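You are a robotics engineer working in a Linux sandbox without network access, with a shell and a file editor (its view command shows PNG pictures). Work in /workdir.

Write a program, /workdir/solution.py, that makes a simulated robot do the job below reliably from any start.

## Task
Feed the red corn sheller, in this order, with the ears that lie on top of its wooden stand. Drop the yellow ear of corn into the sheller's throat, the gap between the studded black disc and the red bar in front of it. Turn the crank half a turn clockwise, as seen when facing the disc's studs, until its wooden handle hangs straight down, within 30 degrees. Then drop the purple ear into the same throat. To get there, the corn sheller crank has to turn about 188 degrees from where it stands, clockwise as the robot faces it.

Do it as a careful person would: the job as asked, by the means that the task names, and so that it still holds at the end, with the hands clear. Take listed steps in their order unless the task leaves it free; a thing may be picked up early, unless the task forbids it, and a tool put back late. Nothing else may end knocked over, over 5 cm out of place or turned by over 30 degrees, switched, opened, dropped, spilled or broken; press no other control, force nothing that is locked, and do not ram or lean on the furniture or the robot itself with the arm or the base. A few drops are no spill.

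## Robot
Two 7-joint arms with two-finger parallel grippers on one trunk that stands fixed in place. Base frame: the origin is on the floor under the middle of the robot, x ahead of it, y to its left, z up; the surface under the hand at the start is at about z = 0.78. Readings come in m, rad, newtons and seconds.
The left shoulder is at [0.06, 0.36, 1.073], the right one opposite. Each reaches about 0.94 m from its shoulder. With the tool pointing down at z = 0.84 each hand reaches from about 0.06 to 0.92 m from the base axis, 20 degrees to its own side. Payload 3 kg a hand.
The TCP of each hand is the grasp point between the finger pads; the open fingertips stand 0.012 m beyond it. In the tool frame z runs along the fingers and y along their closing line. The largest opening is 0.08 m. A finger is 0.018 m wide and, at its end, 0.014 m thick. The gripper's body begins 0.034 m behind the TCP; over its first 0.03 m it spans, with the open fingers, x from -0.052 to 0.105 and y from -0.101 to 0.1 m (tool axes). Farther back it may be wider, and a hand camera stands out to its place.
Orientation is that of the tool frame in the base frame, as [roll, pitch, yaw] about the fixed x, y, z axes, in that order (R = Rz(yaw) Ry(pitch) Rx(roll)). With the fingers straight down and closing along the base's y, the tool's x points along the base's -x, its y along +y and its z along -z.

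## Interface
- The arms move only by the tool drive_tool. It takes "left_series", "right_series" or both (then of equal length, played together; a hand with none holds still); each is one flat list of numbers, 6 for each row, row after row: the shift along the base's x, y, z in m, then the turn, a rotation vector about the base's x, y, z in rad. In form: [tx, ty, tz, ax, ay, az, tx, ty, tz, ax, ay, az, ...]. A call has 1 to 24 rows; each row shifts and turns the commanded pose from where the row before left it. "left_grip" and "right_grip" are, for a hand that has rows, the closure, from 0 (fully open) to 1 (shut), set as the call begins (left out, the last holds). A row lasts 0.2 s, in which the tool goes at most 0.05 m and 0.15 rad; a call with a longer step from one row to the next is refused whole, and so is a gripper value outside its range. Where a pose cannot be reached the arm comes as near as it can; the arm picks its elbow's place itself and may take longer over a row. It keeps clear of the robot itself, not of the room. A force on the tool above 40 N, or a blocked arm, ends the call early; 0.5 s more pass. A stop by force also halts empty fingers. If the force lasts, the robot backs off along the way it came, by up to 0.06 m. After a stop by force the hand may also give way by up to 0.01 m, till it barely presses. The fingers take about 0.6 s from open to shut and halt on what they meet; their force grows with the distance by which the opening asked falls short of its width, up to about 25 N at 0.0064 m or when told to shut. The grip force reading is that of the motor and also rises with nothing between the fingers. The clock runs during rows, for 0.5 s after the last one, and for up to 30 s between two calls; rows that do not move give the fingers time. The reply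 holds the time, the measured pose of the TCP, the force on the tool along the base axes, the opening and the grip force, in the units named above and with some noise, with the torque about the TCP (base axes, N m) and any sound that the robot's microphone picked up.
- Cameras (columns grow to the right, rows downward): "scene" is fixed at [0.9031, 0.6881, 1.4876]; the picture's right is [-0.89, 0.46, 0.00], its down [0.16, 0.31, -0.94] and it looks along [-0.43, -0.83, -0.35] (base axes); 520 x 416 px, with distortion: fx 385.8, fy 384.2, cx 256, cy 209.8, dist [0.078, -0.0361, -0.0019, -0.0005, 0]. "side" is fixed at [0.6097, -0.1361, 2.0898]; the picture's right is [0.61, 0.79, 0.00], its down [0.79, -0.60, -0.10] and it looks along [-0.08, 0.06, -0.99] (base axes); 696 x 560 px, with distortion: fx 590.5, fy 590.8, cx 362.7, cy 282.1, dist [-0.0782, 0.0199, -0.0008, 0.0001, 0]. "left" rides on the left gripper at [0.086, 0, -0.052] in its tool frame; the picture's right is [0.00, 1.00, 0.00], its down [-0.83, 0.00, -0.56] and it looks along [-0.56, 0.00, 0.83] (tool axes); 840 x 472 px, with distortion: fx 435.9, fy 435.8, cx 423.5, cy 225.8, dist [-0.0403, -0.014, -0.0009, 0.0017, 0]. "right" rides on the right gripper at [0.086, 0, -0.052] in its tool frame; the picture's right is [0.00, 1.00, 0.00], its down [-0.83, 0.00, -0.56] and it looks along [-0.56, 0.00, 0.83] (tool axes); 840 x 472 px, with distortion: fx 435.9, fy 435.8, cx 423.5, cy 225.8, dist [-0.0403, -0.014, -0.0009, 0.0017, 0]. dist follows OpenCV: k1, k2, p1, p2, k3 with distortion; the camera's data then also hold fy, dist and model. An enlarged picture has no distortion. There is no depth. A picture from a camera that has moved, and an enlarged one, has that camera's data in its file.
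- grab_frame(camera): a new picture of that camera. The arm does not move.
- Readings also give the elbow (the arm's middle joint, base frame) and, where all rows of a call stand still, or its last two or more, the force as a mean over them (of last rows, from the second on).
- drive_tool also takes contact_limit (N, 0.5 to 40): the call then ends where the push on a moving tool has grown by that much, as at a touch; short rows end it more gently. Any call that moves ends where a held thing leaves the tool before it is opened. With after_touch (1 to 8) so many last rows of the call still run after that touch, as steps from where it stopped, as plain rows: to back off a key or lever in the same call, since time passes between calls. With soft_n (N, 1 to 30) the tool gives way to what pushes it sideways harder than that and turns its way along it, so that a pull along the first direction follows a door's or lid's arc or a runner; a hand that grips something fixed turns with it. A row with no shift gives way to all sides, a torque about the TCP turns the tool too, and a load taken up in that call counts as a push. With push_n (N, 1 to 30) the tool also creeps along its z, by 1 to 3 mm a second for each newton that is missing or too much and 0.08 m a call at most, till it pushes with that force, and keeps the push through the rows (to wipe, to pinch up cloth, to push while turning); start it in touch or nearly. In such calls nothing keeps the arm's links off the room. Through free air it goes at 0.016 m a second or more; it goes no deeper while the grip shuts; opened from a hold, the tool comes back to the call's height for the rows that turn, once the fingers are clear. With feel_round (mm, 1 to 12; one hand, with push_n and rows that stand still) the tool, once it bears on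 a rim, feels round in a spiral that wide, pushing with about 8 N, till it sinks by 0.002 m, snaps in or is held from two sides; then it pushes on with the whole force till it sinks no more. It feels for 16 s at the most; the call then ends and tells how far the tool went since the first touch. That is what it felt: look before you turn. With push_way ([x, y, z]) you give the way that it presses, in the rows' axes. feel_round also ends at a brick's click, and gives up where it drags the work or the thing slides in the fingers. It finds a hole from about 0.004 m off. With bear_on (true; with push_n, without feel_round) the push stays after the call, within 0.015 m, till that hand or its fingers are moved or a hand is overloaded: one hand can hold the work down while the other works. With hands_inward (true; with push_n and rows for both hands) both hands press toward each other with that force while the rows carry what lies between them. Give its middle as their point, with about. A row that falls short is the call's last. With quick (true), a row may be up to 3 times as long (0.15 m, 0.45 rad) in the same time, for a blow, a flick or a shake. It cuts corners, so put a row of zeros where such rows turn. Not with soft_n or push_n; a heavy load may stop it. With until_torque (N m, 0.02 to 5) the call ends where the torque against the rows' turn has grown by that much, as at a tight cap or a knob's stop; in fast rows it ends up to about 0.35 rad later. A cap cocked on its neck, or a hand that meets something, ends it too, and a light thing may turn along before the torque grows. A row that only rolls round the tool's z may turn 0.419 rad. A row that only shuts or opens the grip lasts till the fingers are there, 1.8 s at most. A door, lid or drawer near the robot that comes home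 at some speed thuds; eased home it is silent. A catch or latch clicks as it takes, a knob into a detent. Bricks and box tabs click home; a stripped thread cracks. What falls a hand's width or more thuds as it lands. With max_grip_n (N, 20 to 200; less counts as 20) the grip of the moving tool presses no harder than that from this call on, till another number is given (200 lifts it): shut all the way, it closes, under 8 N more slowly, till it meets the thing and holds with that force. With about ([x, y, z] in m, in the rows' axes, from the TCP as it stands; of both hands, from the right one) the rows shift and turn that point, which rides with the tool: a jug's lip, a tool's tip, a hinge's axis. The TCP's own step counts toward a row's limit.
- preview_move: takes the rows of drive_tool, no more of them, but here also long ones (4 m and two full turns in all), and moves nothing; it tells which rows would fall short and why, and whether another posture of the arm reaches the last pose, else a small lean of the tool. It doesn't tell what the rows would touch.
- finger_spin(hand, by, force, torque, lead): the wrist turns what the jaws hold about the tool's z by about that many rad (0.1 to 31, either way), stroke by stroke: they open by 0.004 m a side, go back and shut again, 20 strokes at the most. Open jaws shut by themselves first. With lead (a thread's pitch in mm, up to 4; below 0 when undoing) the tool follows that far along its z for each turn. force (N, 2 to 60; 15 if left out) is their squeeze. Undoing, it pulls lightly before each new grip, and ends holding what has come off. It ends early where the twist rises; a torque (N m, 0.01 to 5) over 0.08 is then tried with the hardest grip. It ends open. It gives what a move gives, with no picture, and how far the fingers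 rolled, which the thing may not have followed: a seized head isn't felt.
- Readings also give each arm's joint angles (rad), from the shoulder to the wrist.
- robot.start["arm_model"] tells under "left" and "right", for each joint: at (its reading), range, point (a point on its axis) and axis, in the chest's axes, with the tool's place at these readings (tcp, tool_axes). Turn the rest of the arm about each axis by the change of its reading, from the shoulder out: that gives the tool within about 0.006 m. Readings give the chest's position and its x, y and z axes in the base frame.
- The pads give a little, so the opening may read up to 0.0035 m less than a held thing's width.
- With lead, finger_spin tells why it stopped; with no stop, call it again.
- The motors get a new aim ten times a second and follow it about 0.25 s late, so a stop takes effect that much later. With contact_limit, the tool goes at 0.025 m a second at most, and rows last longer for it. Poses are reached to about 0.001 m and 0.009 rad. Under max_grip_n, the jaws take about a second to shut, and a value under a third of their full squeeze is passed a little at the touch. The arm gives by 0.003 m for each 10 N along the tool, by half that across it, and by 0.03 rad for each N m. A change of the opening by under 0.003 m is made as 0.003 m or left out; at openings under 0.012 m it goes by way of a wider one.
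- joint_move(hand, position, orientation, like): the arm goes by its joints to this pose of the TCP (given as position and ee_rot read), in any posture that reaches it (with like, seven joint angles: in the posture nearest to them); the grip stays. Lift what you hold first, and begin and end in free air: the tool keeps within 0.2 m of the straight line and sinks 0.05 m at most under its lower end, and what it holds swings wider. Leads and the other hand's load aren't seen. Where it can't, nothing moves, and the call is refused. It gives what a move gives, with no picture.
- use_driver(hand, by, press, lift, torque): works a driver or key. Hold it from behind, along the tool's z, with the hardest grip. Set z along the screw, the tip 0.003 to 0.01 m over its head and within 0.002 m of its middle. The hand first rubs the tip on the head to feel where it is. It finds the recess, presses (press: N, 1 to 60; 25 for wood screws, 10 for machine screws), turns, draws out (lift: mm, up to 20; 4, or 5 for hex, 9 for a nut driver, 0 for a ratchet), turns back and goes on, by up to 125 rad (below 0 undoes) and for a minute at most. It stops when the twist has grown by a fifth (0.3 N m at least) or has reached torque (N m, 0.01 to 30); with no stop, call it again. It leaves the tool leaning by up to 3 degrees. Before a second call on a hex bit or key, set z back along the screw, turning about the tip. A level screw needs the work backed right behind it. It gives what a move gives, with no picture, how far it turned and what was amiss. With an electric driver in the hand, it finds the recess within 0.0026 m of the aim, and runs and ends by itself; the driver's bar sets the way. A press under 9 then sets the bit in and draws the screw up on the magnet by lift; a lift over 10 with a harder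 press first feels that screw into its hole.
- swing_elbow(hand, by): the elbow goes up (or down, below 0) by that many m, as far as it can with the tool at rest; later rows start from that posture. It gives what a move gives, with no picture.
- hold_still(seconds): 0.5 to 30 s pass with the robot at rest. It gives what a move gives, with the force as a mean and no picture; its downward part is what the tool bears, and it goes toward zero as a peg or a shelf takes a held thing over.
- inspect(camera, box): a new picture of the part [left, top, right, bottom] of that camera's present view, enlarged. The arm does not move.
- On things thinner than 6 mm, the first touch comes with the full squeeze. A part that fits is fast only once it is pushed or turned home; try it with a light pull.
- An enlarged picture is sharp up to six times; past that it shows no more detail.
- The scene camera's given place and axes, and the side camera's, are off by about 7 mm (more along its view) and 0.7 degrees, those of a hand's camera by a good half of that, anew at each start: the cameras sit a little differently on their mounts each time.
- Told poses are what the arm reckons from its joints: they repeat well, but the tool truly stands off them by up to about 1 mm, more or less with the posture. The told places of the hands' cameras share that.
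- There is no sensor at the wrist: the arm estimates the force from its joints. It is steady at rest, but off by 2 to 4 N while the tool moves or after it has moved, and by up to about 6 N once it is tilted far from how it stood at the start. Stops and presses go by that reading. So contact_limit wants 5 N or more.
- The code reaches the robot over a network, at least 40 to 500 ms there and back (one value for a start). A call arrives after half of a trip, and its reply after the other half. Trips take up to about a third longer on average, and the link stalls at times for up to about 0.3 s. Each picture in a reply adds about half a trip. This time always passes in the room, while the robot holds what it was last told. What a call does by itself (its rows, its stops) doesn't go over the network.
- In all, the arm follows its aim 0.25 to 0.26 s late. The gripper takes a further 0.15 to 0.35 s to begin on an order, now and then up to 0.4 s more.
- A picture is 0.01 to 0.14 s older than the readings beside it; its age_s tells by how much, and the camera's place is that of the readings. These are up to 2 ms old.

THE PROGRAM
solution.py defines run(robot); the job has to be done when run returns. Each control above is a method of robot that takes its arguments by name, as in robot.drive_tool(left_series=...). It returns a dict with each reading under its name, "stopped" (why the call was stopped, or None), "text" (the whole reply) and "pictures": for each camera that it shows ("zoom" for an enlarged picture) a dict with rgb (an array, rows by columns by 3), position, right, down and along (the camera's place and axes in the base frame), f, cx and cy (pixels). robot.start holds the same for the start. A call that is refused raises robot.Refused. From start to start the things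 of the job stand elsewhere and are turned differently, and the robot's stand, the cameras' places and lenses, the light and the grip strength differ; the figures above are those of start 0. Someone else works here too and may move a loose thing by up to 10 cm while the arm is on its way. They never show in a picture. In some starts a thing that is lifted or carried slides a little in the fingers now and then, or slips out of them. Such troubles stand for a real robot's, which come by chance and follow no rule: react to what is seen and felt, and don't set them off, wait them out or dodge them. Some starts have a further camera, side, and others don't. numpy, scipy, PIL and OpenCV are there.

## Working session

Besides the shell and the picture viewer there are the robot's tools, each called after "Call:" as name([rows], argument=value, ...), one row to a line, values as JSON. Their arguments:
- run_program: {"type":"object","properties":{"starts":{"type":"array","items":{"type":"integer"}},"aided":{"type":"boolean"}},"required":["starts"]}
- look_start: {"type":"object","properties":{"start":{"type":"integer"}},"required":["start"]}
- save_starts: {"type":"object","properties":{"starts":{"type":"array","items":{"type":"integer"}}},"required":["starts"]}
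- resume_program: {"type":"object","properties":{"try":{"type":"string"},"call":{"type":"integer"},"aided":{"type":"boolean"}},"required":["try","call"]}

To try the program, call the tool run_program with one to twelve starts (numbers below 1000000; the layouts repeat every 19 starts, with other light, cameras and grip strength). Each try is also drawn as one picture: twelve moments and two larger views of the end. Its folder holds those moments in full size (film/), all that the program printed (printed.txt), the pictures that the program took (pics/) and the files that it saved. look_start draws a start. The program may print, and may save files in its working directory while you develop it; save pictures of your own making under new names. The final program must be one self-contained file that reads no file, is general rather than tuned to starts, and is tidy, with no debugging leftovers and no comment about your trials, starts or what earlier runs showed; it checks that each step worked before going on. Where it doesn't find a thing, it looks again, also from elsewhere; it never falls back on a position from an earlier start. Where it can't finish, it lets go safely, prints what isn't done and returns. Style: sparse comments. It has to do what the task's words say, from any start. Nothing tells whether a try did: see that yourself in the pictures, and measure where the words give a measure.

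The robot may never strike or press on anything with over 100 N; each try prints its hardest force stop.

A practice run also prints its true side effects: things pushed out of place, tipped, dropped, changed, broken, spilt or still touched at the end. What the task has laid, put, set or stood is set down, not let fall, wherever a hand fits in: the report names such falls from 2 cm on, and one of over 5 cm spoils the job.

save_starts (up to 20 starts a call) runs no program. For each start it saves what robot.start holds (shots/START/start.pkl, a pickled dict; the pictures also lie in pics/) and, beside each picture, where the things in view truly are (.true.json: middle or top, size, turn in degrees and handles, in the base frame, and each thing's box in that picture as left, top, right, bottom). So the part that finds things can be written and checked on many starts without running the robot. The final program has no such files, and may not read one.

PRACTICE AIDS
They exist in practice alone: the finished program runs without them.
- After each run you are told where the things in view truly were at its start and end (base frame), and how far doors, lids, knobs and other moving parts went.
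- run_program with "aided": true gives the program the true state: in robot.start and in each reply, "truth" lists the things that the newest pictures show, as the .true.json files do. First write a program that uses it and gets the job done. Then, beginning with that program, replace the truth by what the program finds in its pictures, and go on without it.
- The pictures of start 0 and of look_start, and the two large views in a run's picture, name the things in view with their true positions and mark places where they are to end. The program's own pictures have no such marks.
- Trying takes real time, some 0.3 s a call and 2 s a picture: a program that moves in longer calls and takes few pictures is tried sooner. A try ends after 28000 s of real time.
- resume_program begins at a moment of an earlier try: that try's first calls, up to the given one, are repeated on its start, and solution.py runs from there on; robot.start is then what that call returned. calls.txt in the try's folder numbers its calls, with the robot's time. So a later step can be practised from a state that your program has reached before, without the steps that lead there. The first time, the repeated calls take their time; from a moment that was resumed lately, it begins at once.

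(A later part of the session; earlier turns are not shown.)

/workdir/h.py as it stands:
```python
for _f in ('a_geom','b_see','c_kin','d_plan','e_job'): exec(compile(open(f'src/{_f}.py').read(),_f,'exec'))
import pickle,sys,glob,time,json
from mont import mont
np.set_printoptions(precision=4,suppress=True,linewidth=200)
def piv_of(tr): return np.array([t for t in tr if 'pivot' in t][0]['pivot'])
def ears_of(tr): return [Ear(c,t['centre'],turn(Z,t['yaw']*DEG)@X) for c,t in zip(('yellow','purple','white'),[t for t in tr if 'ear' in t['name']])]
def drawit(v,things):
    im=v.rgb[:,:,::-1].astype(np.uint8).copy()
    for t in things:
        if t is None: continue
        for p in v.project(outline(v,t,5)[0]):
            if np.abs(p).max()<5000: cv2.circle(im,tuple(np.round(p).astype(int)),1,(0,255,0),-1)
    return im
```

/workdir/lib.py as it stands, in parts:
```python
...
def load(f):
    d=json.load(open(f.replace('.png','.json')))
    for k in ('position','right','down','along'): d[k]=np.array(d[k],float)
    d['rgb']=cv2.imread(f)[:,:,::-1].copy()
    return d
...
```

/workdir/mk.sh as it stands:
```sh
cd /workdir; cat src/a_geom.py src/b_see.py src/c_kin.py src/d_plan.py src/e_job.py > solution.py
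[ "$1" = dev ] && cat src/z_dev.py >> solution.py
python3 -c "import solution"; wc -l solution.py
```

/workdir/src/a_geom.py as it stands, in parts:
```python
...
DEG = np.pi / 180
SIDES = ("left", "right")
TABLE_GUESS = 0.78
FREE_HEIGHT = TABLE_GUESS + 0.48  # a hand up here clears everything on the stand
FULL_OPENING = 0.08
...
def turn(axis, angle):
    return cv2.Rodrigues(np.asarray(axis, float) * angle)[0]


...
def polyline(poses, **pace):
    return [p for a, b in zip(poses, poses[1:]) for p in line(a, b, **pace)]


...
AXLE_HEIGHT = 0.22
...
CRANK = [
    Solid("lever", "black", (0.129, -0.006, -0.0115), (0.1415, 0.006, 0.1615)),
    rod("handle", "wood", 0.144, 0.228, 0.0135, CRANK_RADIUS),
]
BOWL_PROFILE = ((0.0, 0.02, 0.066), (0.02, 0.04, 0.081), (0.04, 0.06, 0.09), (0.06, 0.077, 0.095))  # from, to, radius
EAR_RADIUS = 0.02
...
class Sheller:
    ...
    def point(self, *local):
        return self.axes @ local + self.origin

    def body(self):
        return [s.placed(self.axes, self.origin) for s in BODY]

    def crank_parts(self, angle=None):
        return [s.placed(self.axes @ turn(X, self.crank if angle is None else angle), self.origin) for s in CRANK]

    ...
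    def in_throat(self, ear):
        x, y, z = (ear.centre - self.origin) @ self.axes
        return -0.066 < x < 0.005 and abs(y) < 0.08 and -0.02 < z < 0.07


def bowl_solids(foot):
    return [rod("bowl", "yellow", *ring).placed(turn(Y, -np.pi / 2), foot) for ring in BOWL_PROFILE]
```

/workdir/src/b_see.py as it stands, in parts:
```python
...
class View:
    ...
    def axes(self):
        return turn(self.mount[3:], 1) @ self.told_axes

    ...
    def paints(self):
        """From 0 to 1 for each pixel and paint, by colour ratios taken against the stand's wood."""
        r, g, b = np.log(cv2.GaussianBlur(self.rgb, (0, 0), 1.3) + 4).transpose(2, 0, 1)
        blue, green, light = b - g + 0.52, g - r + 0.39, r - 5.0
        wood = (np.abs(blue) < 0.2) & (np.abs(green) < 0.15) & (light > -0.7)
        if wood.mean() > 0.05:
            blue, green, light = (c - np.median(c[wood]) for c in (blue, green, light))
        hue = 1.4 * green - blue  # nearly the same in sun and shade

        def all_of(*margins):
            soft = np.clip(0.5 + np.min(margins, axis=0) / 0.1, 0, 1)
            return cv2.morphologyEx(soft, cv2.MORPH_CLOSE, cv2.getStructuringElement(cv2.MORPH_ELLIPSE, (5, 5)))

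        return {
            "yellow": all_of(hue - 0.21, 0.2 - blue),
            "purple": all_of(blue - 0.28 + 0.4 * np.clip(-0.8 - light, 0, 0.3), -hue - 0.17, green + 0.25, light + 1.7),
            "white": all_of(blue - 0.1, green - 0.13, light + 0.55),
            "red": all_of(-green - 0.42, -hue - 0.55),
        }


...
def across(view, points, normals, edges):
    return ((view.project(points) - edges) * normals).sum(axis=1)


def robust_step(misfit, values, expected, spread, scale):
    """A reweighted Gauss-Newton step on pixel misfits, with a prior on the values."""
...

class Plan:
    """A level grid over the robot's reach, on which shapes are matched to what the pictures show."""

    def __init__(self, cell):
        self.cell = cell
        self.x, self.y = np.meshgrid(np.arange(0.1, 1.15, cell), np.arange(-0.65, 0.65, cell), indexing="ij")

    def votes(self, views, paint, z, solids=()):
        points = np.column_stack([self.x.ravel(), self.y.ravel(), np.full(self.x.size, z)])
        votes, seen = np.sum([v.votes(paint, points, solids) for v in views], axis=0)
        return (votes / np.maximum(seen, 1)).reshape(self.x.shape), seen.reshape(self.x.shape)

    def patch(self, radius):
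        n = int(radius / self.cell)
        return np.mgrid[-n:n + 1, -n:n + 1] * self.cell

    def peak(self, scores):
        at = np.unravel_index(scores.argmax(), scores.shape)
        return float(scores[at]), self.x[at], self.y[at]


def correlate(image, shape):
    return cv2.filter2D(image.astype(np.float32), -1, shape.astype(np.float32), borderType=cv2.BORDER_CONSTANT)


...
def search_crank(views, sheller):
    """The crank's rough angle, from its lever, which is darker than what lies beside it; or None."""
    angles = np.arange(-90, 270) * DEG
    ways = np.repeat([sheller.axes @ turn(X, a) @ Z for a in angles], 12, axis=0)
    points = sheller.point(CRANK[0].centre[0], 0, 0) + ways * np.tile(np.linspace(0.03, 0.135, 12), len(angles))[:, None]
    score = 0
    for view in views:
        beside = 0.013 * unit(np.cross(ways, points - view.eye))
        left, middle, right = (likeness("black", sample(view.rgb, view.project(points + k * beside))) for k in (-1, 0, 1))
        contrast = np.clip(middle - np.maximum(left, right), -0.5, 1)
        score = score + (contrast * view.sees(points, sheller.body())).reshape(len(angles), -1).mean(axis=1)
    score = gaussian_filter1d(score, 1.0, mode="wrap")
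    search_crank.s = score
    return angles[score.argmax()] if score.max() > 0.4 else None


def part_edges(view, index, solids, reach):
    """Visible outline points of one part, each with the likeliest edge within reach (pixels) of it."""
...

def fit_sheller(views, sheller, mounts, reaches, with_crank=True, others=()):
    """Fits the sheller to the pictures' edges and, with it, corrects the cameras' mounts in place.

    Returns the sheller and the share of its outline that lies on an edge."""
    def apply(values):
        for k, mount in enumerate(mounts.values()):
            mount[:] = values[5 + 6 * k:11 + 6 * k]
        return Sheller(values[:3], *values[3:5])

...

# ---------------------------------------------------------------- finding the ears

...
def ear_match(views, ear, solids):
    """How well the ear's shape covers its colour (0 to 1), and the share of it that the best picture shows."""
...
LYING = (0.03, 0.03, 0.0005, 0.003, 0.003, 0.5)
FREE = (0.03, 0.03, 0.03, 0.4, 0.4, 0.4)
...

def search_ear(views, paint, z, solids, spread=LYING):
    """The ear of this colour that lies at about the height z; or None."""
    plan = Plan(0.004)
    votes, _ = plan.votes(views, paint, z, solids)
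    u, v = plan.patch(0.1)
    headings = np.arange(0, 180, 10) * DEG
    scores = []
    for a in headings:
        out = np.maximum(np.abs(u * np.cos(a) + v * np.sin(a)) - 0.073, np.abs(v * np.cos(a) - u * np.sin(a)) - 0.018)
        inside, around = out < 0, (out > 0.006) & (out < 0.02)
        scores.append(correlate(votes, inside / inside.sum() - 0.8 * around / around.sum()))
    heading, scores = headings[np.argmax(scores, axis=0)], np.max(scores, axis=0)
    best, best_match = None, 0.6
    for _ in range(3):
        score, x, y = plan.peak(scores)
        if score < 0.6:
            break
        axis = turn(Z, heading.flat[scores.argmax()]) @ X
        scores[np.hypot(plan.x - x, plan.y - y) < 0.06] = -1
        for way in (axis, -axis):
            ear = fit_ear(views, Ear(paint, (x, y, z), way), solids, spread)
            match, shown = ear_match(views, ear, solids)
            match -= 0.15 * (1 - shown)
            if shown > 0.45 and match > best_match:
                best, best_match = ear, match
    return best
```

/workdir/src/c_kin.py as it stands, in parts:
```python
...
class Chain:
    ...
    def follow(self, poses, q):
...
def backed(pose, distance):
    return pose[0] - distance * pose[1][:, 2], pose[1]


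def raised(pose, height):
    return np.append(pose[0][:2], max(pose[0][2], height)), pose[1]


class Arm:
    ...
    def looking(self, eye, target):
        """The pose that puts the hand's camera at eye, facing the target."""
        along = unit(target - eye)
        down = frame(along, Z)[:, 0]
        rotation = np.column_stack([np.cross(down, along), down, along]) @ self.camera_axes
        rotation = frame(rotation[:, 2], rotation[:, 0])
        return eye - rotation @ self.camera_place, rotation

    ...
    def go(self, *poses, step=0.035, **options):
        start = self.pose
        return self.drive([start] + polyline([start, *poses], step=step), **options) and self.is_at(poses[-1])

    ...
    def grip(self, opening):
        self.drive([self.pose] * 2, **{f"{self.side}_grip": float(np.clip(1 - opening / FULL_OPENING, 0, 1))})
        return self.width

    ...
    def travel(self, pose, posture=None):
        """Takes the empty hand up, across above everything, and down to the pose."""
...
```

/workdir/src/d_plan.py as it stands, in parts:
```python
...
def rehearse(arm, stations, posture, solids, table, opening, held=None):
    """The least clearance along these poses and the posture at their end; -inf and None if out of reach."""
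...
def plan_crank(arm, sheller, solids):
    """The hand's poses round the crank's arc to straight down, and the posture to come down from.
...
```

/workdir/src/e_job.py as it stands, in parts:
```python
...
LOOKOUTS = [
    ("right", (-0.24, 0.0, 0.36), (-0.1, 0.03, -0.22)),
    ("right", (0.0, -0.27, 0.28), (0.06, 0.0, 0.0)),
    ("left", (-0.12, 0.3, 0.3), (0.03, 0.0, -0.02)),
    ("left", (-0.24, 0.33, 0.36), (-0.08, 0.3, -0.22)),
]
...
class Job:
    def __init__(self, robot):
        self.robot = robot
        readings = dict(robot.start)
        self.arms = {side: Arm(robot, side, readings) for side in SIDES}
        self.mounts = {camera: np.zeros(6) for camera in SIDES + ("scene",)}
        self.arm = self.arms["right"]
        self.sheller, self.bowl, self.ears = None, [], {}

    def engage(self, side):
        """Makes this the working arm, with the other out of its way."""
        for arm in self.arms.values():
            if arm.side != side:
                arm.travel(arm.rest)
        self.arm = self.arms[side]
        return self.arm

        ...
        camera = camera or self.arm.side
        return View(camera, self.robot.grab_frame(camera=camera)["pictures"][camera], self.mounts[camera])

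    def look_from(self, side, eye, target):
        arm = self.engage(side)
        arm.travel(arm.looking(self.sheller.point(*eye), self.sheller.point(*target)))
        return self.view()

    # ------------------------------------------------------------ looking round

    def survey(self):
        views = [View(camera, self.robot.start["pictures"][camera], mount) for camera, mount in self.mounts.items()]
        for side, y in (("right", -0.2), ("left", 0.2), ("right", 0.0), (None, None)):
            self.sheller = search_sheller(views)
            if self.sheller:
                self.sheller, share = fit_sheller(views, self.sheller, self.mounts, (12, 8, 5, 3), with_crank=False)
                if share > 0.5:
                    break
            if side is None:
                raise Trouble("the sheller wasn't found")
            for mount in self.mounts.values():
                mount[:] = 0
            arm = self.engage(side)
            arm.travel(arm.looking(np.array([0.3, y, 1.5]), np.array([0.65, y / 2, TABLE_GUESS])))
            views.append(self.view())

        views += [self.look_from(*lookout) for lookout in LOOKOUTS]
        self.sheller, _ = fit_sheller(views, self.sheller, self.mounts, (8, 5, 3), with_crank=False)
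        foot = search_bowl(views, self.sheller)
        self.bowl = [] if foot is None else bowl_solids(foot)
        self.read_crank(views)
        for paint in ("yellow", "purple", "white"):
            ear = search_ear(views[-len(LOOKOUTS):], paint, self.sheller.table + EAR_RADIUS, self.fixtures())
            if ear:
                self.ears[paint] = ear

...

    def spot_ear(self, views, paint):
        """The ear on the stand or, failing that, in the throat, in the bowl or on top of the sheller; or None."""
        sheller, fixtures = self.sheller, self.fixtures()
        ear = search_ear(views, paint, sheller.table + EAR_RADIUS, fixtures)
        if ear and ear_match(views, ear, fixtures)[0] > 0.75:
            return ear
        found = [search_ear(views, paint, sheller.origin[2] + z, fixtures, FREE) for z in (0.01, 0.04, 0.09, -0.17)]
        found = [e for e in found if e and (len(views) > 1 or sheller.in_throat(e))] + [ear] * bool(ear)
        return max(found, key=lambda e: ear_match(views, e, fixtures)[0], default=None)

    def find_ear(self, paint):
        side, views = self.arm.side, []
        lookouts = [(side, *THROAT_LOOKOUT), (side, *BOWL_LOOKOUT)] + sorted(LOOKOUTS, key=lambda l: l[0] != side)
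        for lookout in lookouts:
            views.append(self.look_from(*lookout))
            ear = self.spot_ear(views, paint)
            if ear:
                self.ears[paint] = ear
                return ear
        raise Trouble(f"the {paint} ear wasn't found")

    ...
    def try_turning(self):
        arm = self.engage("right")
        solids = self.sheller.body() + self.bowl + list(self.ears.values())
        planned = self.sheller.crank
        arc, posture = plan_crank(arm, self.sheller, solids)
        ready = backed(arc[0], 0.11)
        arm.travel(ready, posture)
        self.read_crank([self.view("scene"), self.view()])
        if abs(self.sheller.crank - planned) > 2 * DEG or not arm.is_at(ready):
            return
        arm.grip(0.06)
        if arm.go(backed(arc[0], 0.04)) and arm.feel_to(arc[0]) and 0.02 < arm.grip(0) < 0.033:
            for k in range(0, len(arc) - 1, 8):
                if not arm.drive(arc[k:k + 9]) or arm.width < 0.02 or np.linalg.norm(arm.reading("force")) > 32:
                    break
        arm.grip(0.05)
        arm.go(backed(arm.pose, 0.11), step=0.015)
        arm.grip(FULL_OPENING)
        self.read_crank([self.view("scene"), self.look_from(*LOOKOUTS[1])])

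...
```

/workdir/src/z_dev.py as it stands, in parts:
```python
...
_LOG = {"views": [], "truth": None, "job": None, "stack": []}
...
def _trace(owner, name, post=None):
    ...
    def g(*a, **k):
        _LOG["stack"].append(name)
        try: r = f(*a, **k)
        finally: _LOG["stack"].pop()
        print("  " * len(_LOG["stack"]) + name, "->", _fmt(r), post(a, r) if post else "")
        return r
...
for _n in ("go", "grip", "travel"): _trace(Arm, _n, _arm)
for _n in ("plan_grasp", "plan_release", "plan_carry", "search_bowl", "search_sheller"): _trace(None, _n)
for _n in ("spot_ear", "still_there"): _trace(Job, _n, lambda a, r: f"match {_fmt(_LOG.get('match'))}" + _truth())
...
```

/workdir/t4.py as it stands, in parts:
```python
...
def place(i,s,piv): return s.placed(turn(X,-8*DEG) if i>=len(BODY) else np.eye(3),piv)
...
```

View /workdir/runs/007_start0/film.png

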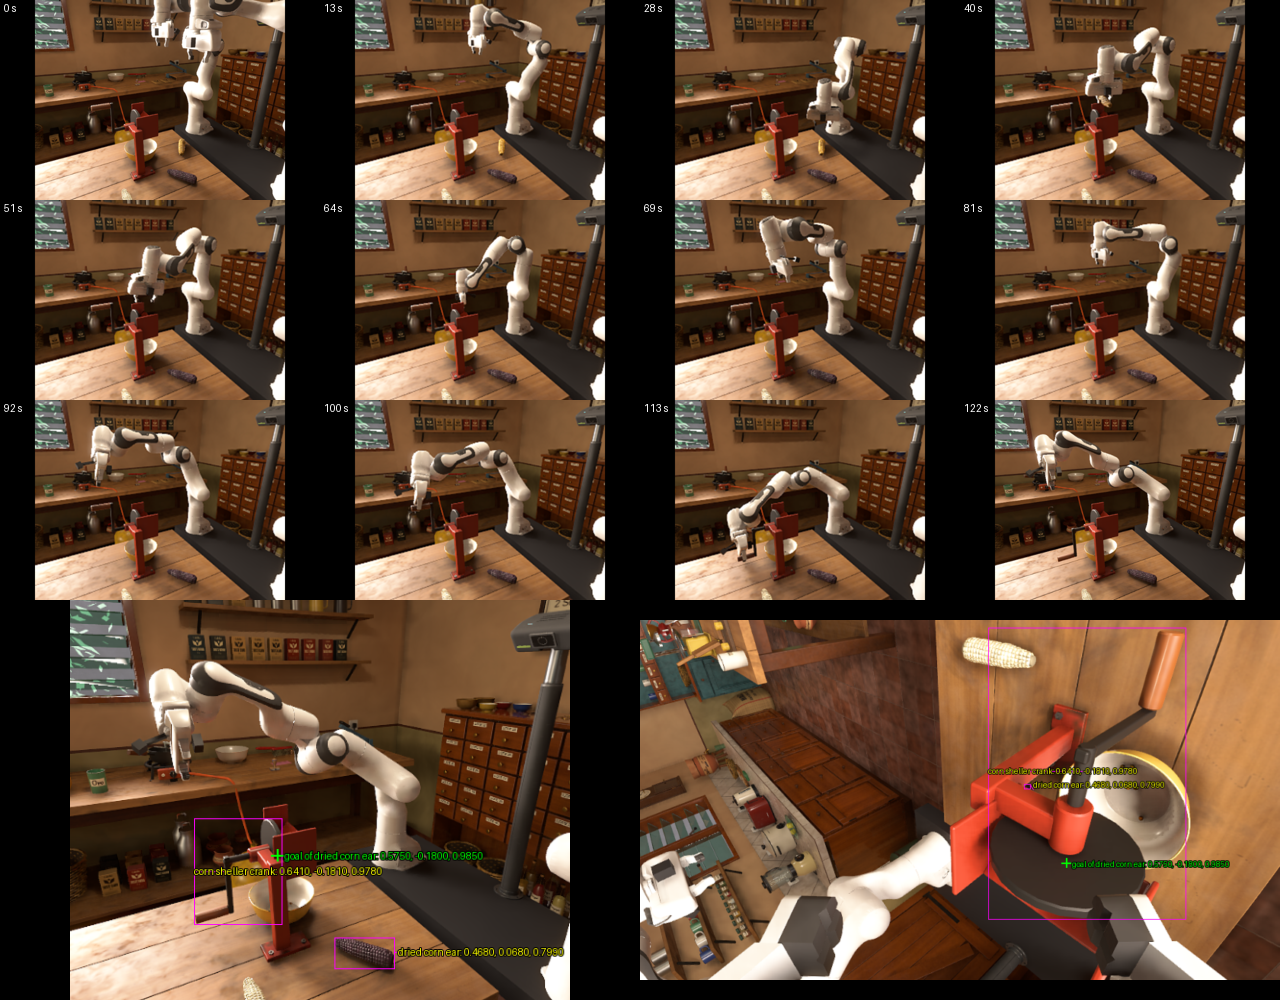

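```bash
cd /workdir && python3 - <<'EOF'
def sub(f,*pairs):
    s=open(f).read()
    for a,b in zip(pairs[::2],pairs[1::2]):
        if isinstance(a,tuple):
            i=s.index(a[0]); j=s.index(a[1],i); s=s[:i]+b+s[j:]
        else:
            assert a in s,a; s=s.replace(a,b)
    open(f,'w').write(s)
import inspect
open('ed.py','w').write('''def sub(f,*pairs):
    s=open(f).read()
    for a,b in zip(pairs[::2],pairs[1::2]):
        if isinstance(a,tuple):
            i=s.index(a[0]); j=s.index(a[1],i) if a[1] else len(s); s=s[:i]+b+s[j:]
        else:
            assert a in s,a; s=s.replace(a,b)
    open(f,'w').write(s)
''')
sub('src/b_see.py',
('class Plan','    def votes(self, views'),'''class Plan:
    """A level grid over an area (its low and high corner), on which shapes are matched to what the pictures show."""

    def __init__(self, cell, area=WITHIN_REACH):
        self.cell = cell
        self.x, self.y = np.meshgrid(*(np.arange(low, high, cell) for low, high in zip(*area)), indexing="ij")

''',
'def correlate(','''def area_round(point, radius):
    return point[:2] - radius, point[:2] + radius


def correlate(''',
'''            "red": all_of''','''            "wood": all_of(0.13 - np.abs(hue), 0.22 - np.abs(blue), light + 0.9),
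            "red": all_of''',
('def fit_sheller','# ---------------------------------------------------------------- finding the ears'),'''def fit_sheller(views, sheller, mounts):
    """Fits the sheller's body to the pictures' edges and, with it, corrects the cameras' mounts in place.

    Returns the sheller and the share of its outline that lies on an edge."""
    def apply(values):
        for mount, fitted in zip(mounts.values(), values[4:].reshape(-1, 6)):
            mount[:] = fitted
        return Sheller(values[:3], values[3])

    def misfit(values):
        trial = apply(values)
        return np.concatenate([across(v, local @ trial.axes.T + trial.origin, n, e) for v, local, n, e in pairs])

    values = np.concatenate([sheller.origin, [sheller.yaw], *mounts.values()])
    expected = np.concatenate([values[:2], [TABLE_GUESS + AXLE_HEIGHT, sheller.yaw], np.zeros(6 * len(mounts))])
    spread = np.concatenate([[0.05, 0.05, 0.006, 0.3]] + [
        np.repeat((0.003, 0.005) if camera in SIDES else (0.006, 0.01), 3) for camera in mounts])
    for reach in (12, 8, 5, 3, 3):  # pixels
        parts, pairs, sought = sheller.body(), [], 0
        for view, k in itertools.product(views, range(len(parts))):
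            points, normals, edges, count = part_edges(view, k, parts, reach)
            pairs.append((view, (points - sheller.origin) @ sheller.axes, normals, edges))
            sought += count
        for scale in (reach / 2, reach / 4):
            values = robust_step(misfit, values, expected, spread, scale)
        sheller = apply(values)
    return sheller, (np.abs(misfit(values)) < 2).sum() / max(sought, 1)


def fit_crank(views, sheller, angle, others):
    def misfit(values):
        spin = turn(sheller.axes[:, 0], values[0])
        return np.concatenate([across(v, (p - sheller.origin) @ spin.T + sheller.origin, n, e) for v, p, n, e, _ in pairs])

    for reach in (8, 5, 3):
        solids = sheller.crank_parts(angle) + sheller.body() + others
        pairs = [(view, *part_edges(view, k, solids, reach)) for view in views for k in range(len(CRANK))]
        angle += robust_step(misfit, np.zeros(1), np.zeros(1), np.array([0.05]), reach / 3)[0]
    return angle


def search_stand(views, sheller):
    """The area of the wooden top that the sheller stands on."""
    plan = Plan(0.008)
    votes, _ = plan.votes(views, "wood", sheller.table, sheller.body())
    _, labels = cv2.connectedComponents((cv2.blur(votes, (7, 7)) > 0.2).astype(np.uint8))
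    near = labels[(labels > 0) & (np.hypot(plan.x - sheller.origin[0], plan.y - sheller.origin[1]) < 0.3)]
    if len(near) * plan.cell ** 2 < 0.08:
        return WITHIN_REACH
    cells = np.dstack([plan.x, plan.y])[labels == np.bincount(near).argmax()]
    return cells.min(axis=0) - 0.05, cells.max(axis=0) + 0.05


def search_bowl(views, sheller):
    """The foot of the kernel bowl, from its white inside; or None."""
    plan = Plan(0.003, area_round(sheller.origin, 0.3))
    _, rim, radius = BOWL_PROFILE[-1]
    votes, _ = plan.votes(views, "white", sheller.table + rim, sheller.body())
    out = np.hypot(*plan.patch(radius + 0.025)) - radius + 0.002
    inside, around = (out < 0) & (out > -0.03), (out > 0) & (out < 0.02)
    score, x, y = plan.peak(correlate(votes, inside / inside.sum() - around / around.sum()))
    return np.array([x, y, sheller.table]) if score > 0.4 else None


''',
'''def search_ear(views, paint, z, solids, spread=LYING):
    """The ear of this colour that lies at about the height z; or None."""
    plan = Plan(0.004)''','''def search_ear(views, paint, area, z, solids, spread=LYING):
    """The ear of this colour that lies in the area at about the height z; or None."""
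    plan = Plan(0.004, area)''',
'    search_crank.s = score\n','')
sub('src/a_geom.py','FREE_HEIGHT =','WITHIN_REACH = (0.1, -0.65), (1.15, 0.65)\nFREE_HEIGHT =')
sub('src/e_job.py',
', (12, 8, 5, 3), with_crank=False','',', (8, 5, 3), with_crank=False','',
'self.sheller, self.bowl, self.ears = None, [], {}','self.sheller, self.stand, self.bowl, self.ears = None, None, [], {}',
'        foot = search_bowl','        self.stand = search_stand(views[1:], self.sheller)\n        foot = search_bowl',
'SIDES + ("scene",)','("scene",) + SIDES',
'paint, self.sheller.table + EAR_RADIUS, self.fixtures())','paint, self.stand, self.sheller.table + EAR_RADIUS, self.fixtures())',
('    def spot_ear','    def find_ear'),'''    def spot_ear(self, views, paint):
        """The ear in the throat, on the stand or, given two pictures, in the bowl or on the sheller; or None."""
        sheller, fixtures = self.sheller, self.fixtures()

        def best(ears):
            return max(filter(None, ears), key=lambda e: np.prod(ear_match(views, e, fixtures)), default=None)

        def near_throat(*heights):
            area = area_round(sheller.point(-0.03, 0, 0), 0.16)
            return [search_ear(views, paint, area, sheller.origin[2] + z, fixtures, FREE) for z in heights]

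        ear = best(near_throat(0.01, 0.04))
        if ear and sheller.in_throat(ear):
            return ear
        lying = search_ear(views, paint, self.stand, sheller.table + EAR_RADIUS, fixtures)
        if lying and ear_match(views, lying, fixtures)[0] > 0.75:
            return lying
        return best([ear, lying] + near_throat(0.09, -0.17)) if len(views) > 1 else None

''',
'''        arm.go(backed(arm.pose, 0.11), step=0.015)
        arm.grip(FULL_OPENING)
''','''        arm.go(backed(arm.pose, 0.14), step=0.02)
        arm.grip(FULL_OPENING)
        arm.go(self.lookout_pose(*LOOKOUTS[1]))
''',
('    def look_from','    # ------------------------------------------------------------ looking round'),'''    def lookout_pose(self, side, eye, target):
        return self.arms[side].looking(self.sheller.point(*eye), self.sheller.point(*target))

    def look_from(self, side, eye, target):
        self.engage(side).travel(self.lookout_pose(side, eye, target))
        return self.view()

''')
sub('src/z_dev.py','"search_bowl",','"search_bowl", "search_stand", "fit_sheller",',
'''        print("  " * len(_LOG["stack"]) + name,''','''        if not (name == "travel" and a[1] is a[0].rest or name == "go" and r and _LOG["stack"][-1:] == ["travel"]): print("  " * len(_LOG["stack"]) + name,''')
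EOF
cat > t12.py <<'EOF'
from h import *
class R: pass
for s in (0,1,2,4,6,16):
    r=R(); r.start=pickle.load(open(f'shots/{s}/start.pkl','rb'))
    J=Job(r); arm=J.arms['right']
    tr=max((json.load(open(f))['things'] for f in glob.glob(f'shots/{s}/pics/*.true.json')),key=len)
    piv=piv_of(tr); J.sheller=sh=Sheller(piv,0,-8*DEG); bowl=bowl_solids(piv+[-0.015,-0.005,-0.22])
    arc,q=plan_crank(arm,sh,sh.body()+bowl)
    q=arm.chain.follow(polyline([raised(backed(arc[0],0.11),FREE_HEIGHT),backed(arc[0],0.11),arc[0]]),q)[-1]
    Q=arm.chain.follow(arc,q); A=np.linspace(-8,180,len(arc)); out=[]
    for k in range(0,len(arc),6):
        b=backed(arc[k],0.14); sol=sh.body()+bowl+sh.crank_parts(A[k]*DEG)
        c,q2=rehearse(arm,[arc[k],b],Q[k],sol,sh.table,0.05)
        c2=rehearse(arm,[b,J.lookout_pose(*LOOKOUTS[1])],q2,sol,sh.table,0.08)[0] if q2 is not None else np.nan
        out.append('%d: %.3f %.3f'%(A[k],c,c2))
    print(s,piv,' | '.join(out))
EOF
python3 t12.py; sh mk.sh dev
```

```text
0 [ 0.6  -0.18  1.  ] -8: 0.011 0.117 | 15: 0.011 0.117 | 39: 0.011 0.119 | 62: 0.011 0.119 | 86: 0.011 0.121 | 109: 0.011 0.123 | 133: 0.011 0.110 | 156: 0.011 0.091 | 180: 0.011 0.064
1 [ 0.6  -0.08  1.  ] -8: 0.011 0.117 | 15: 0.011 0.117 | 39: 0.011 0.119 | 62: 0.011 0.119 | 86: 0.011 0.121 | 109: 0.011 0.123 | 133: 0.011 0.109 | 156: 0.011 0.091 | 180: 0.011 0.064
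2 [ 0.6  -0.13  1.  ] -8: 0.011 0.117 | 15: 0.011 0.117 | 39: 0.011 0.119 | 62: 0.011 0.119 | 86: 0.011 0.121 | 109: 0.011 0.123 | 133: 0.011 0.109 | 156: 0.011 0.090 | 180: 0.011 0.064
4 [ 0.65 -0.08  1.  ] -8: 0.011 0.117 | 15: 0.011 0.117 | 39: 0.011 0.119 | 62: 0.011 0.119 | 86: 0.011 0.121 | 109: 0.011 0.123 | 133: 0.011 0.110 | 156: 0.011 0.091 | 180: 0.011 0.072
6 [ 0.65 -0.13  1.  ] -8: 0.011 0.117 | 15: 0.011 0.117 | 39: 0.011 0.119 | 62: 0.011 0.119 | 86: 0.011 0.121 | 109: 0.011 0.123 | 133: 0.011 0.109 | 156: 0.011 0.091 | 180: 0.011 0.072
16 [ 0.65 -0.18  1.  ] -8: 0.011 0.117 | 15: 0.011 0.117 | 39: 0.011 0.119 | 62: 0.011 0.119 | 86: 0.011 0.121 | 109: 0.011 0.123 | 133: 0.011 0.110 | 156: 0.011 0.091 | 180: 0.011 0.072
1212 solution.py
```

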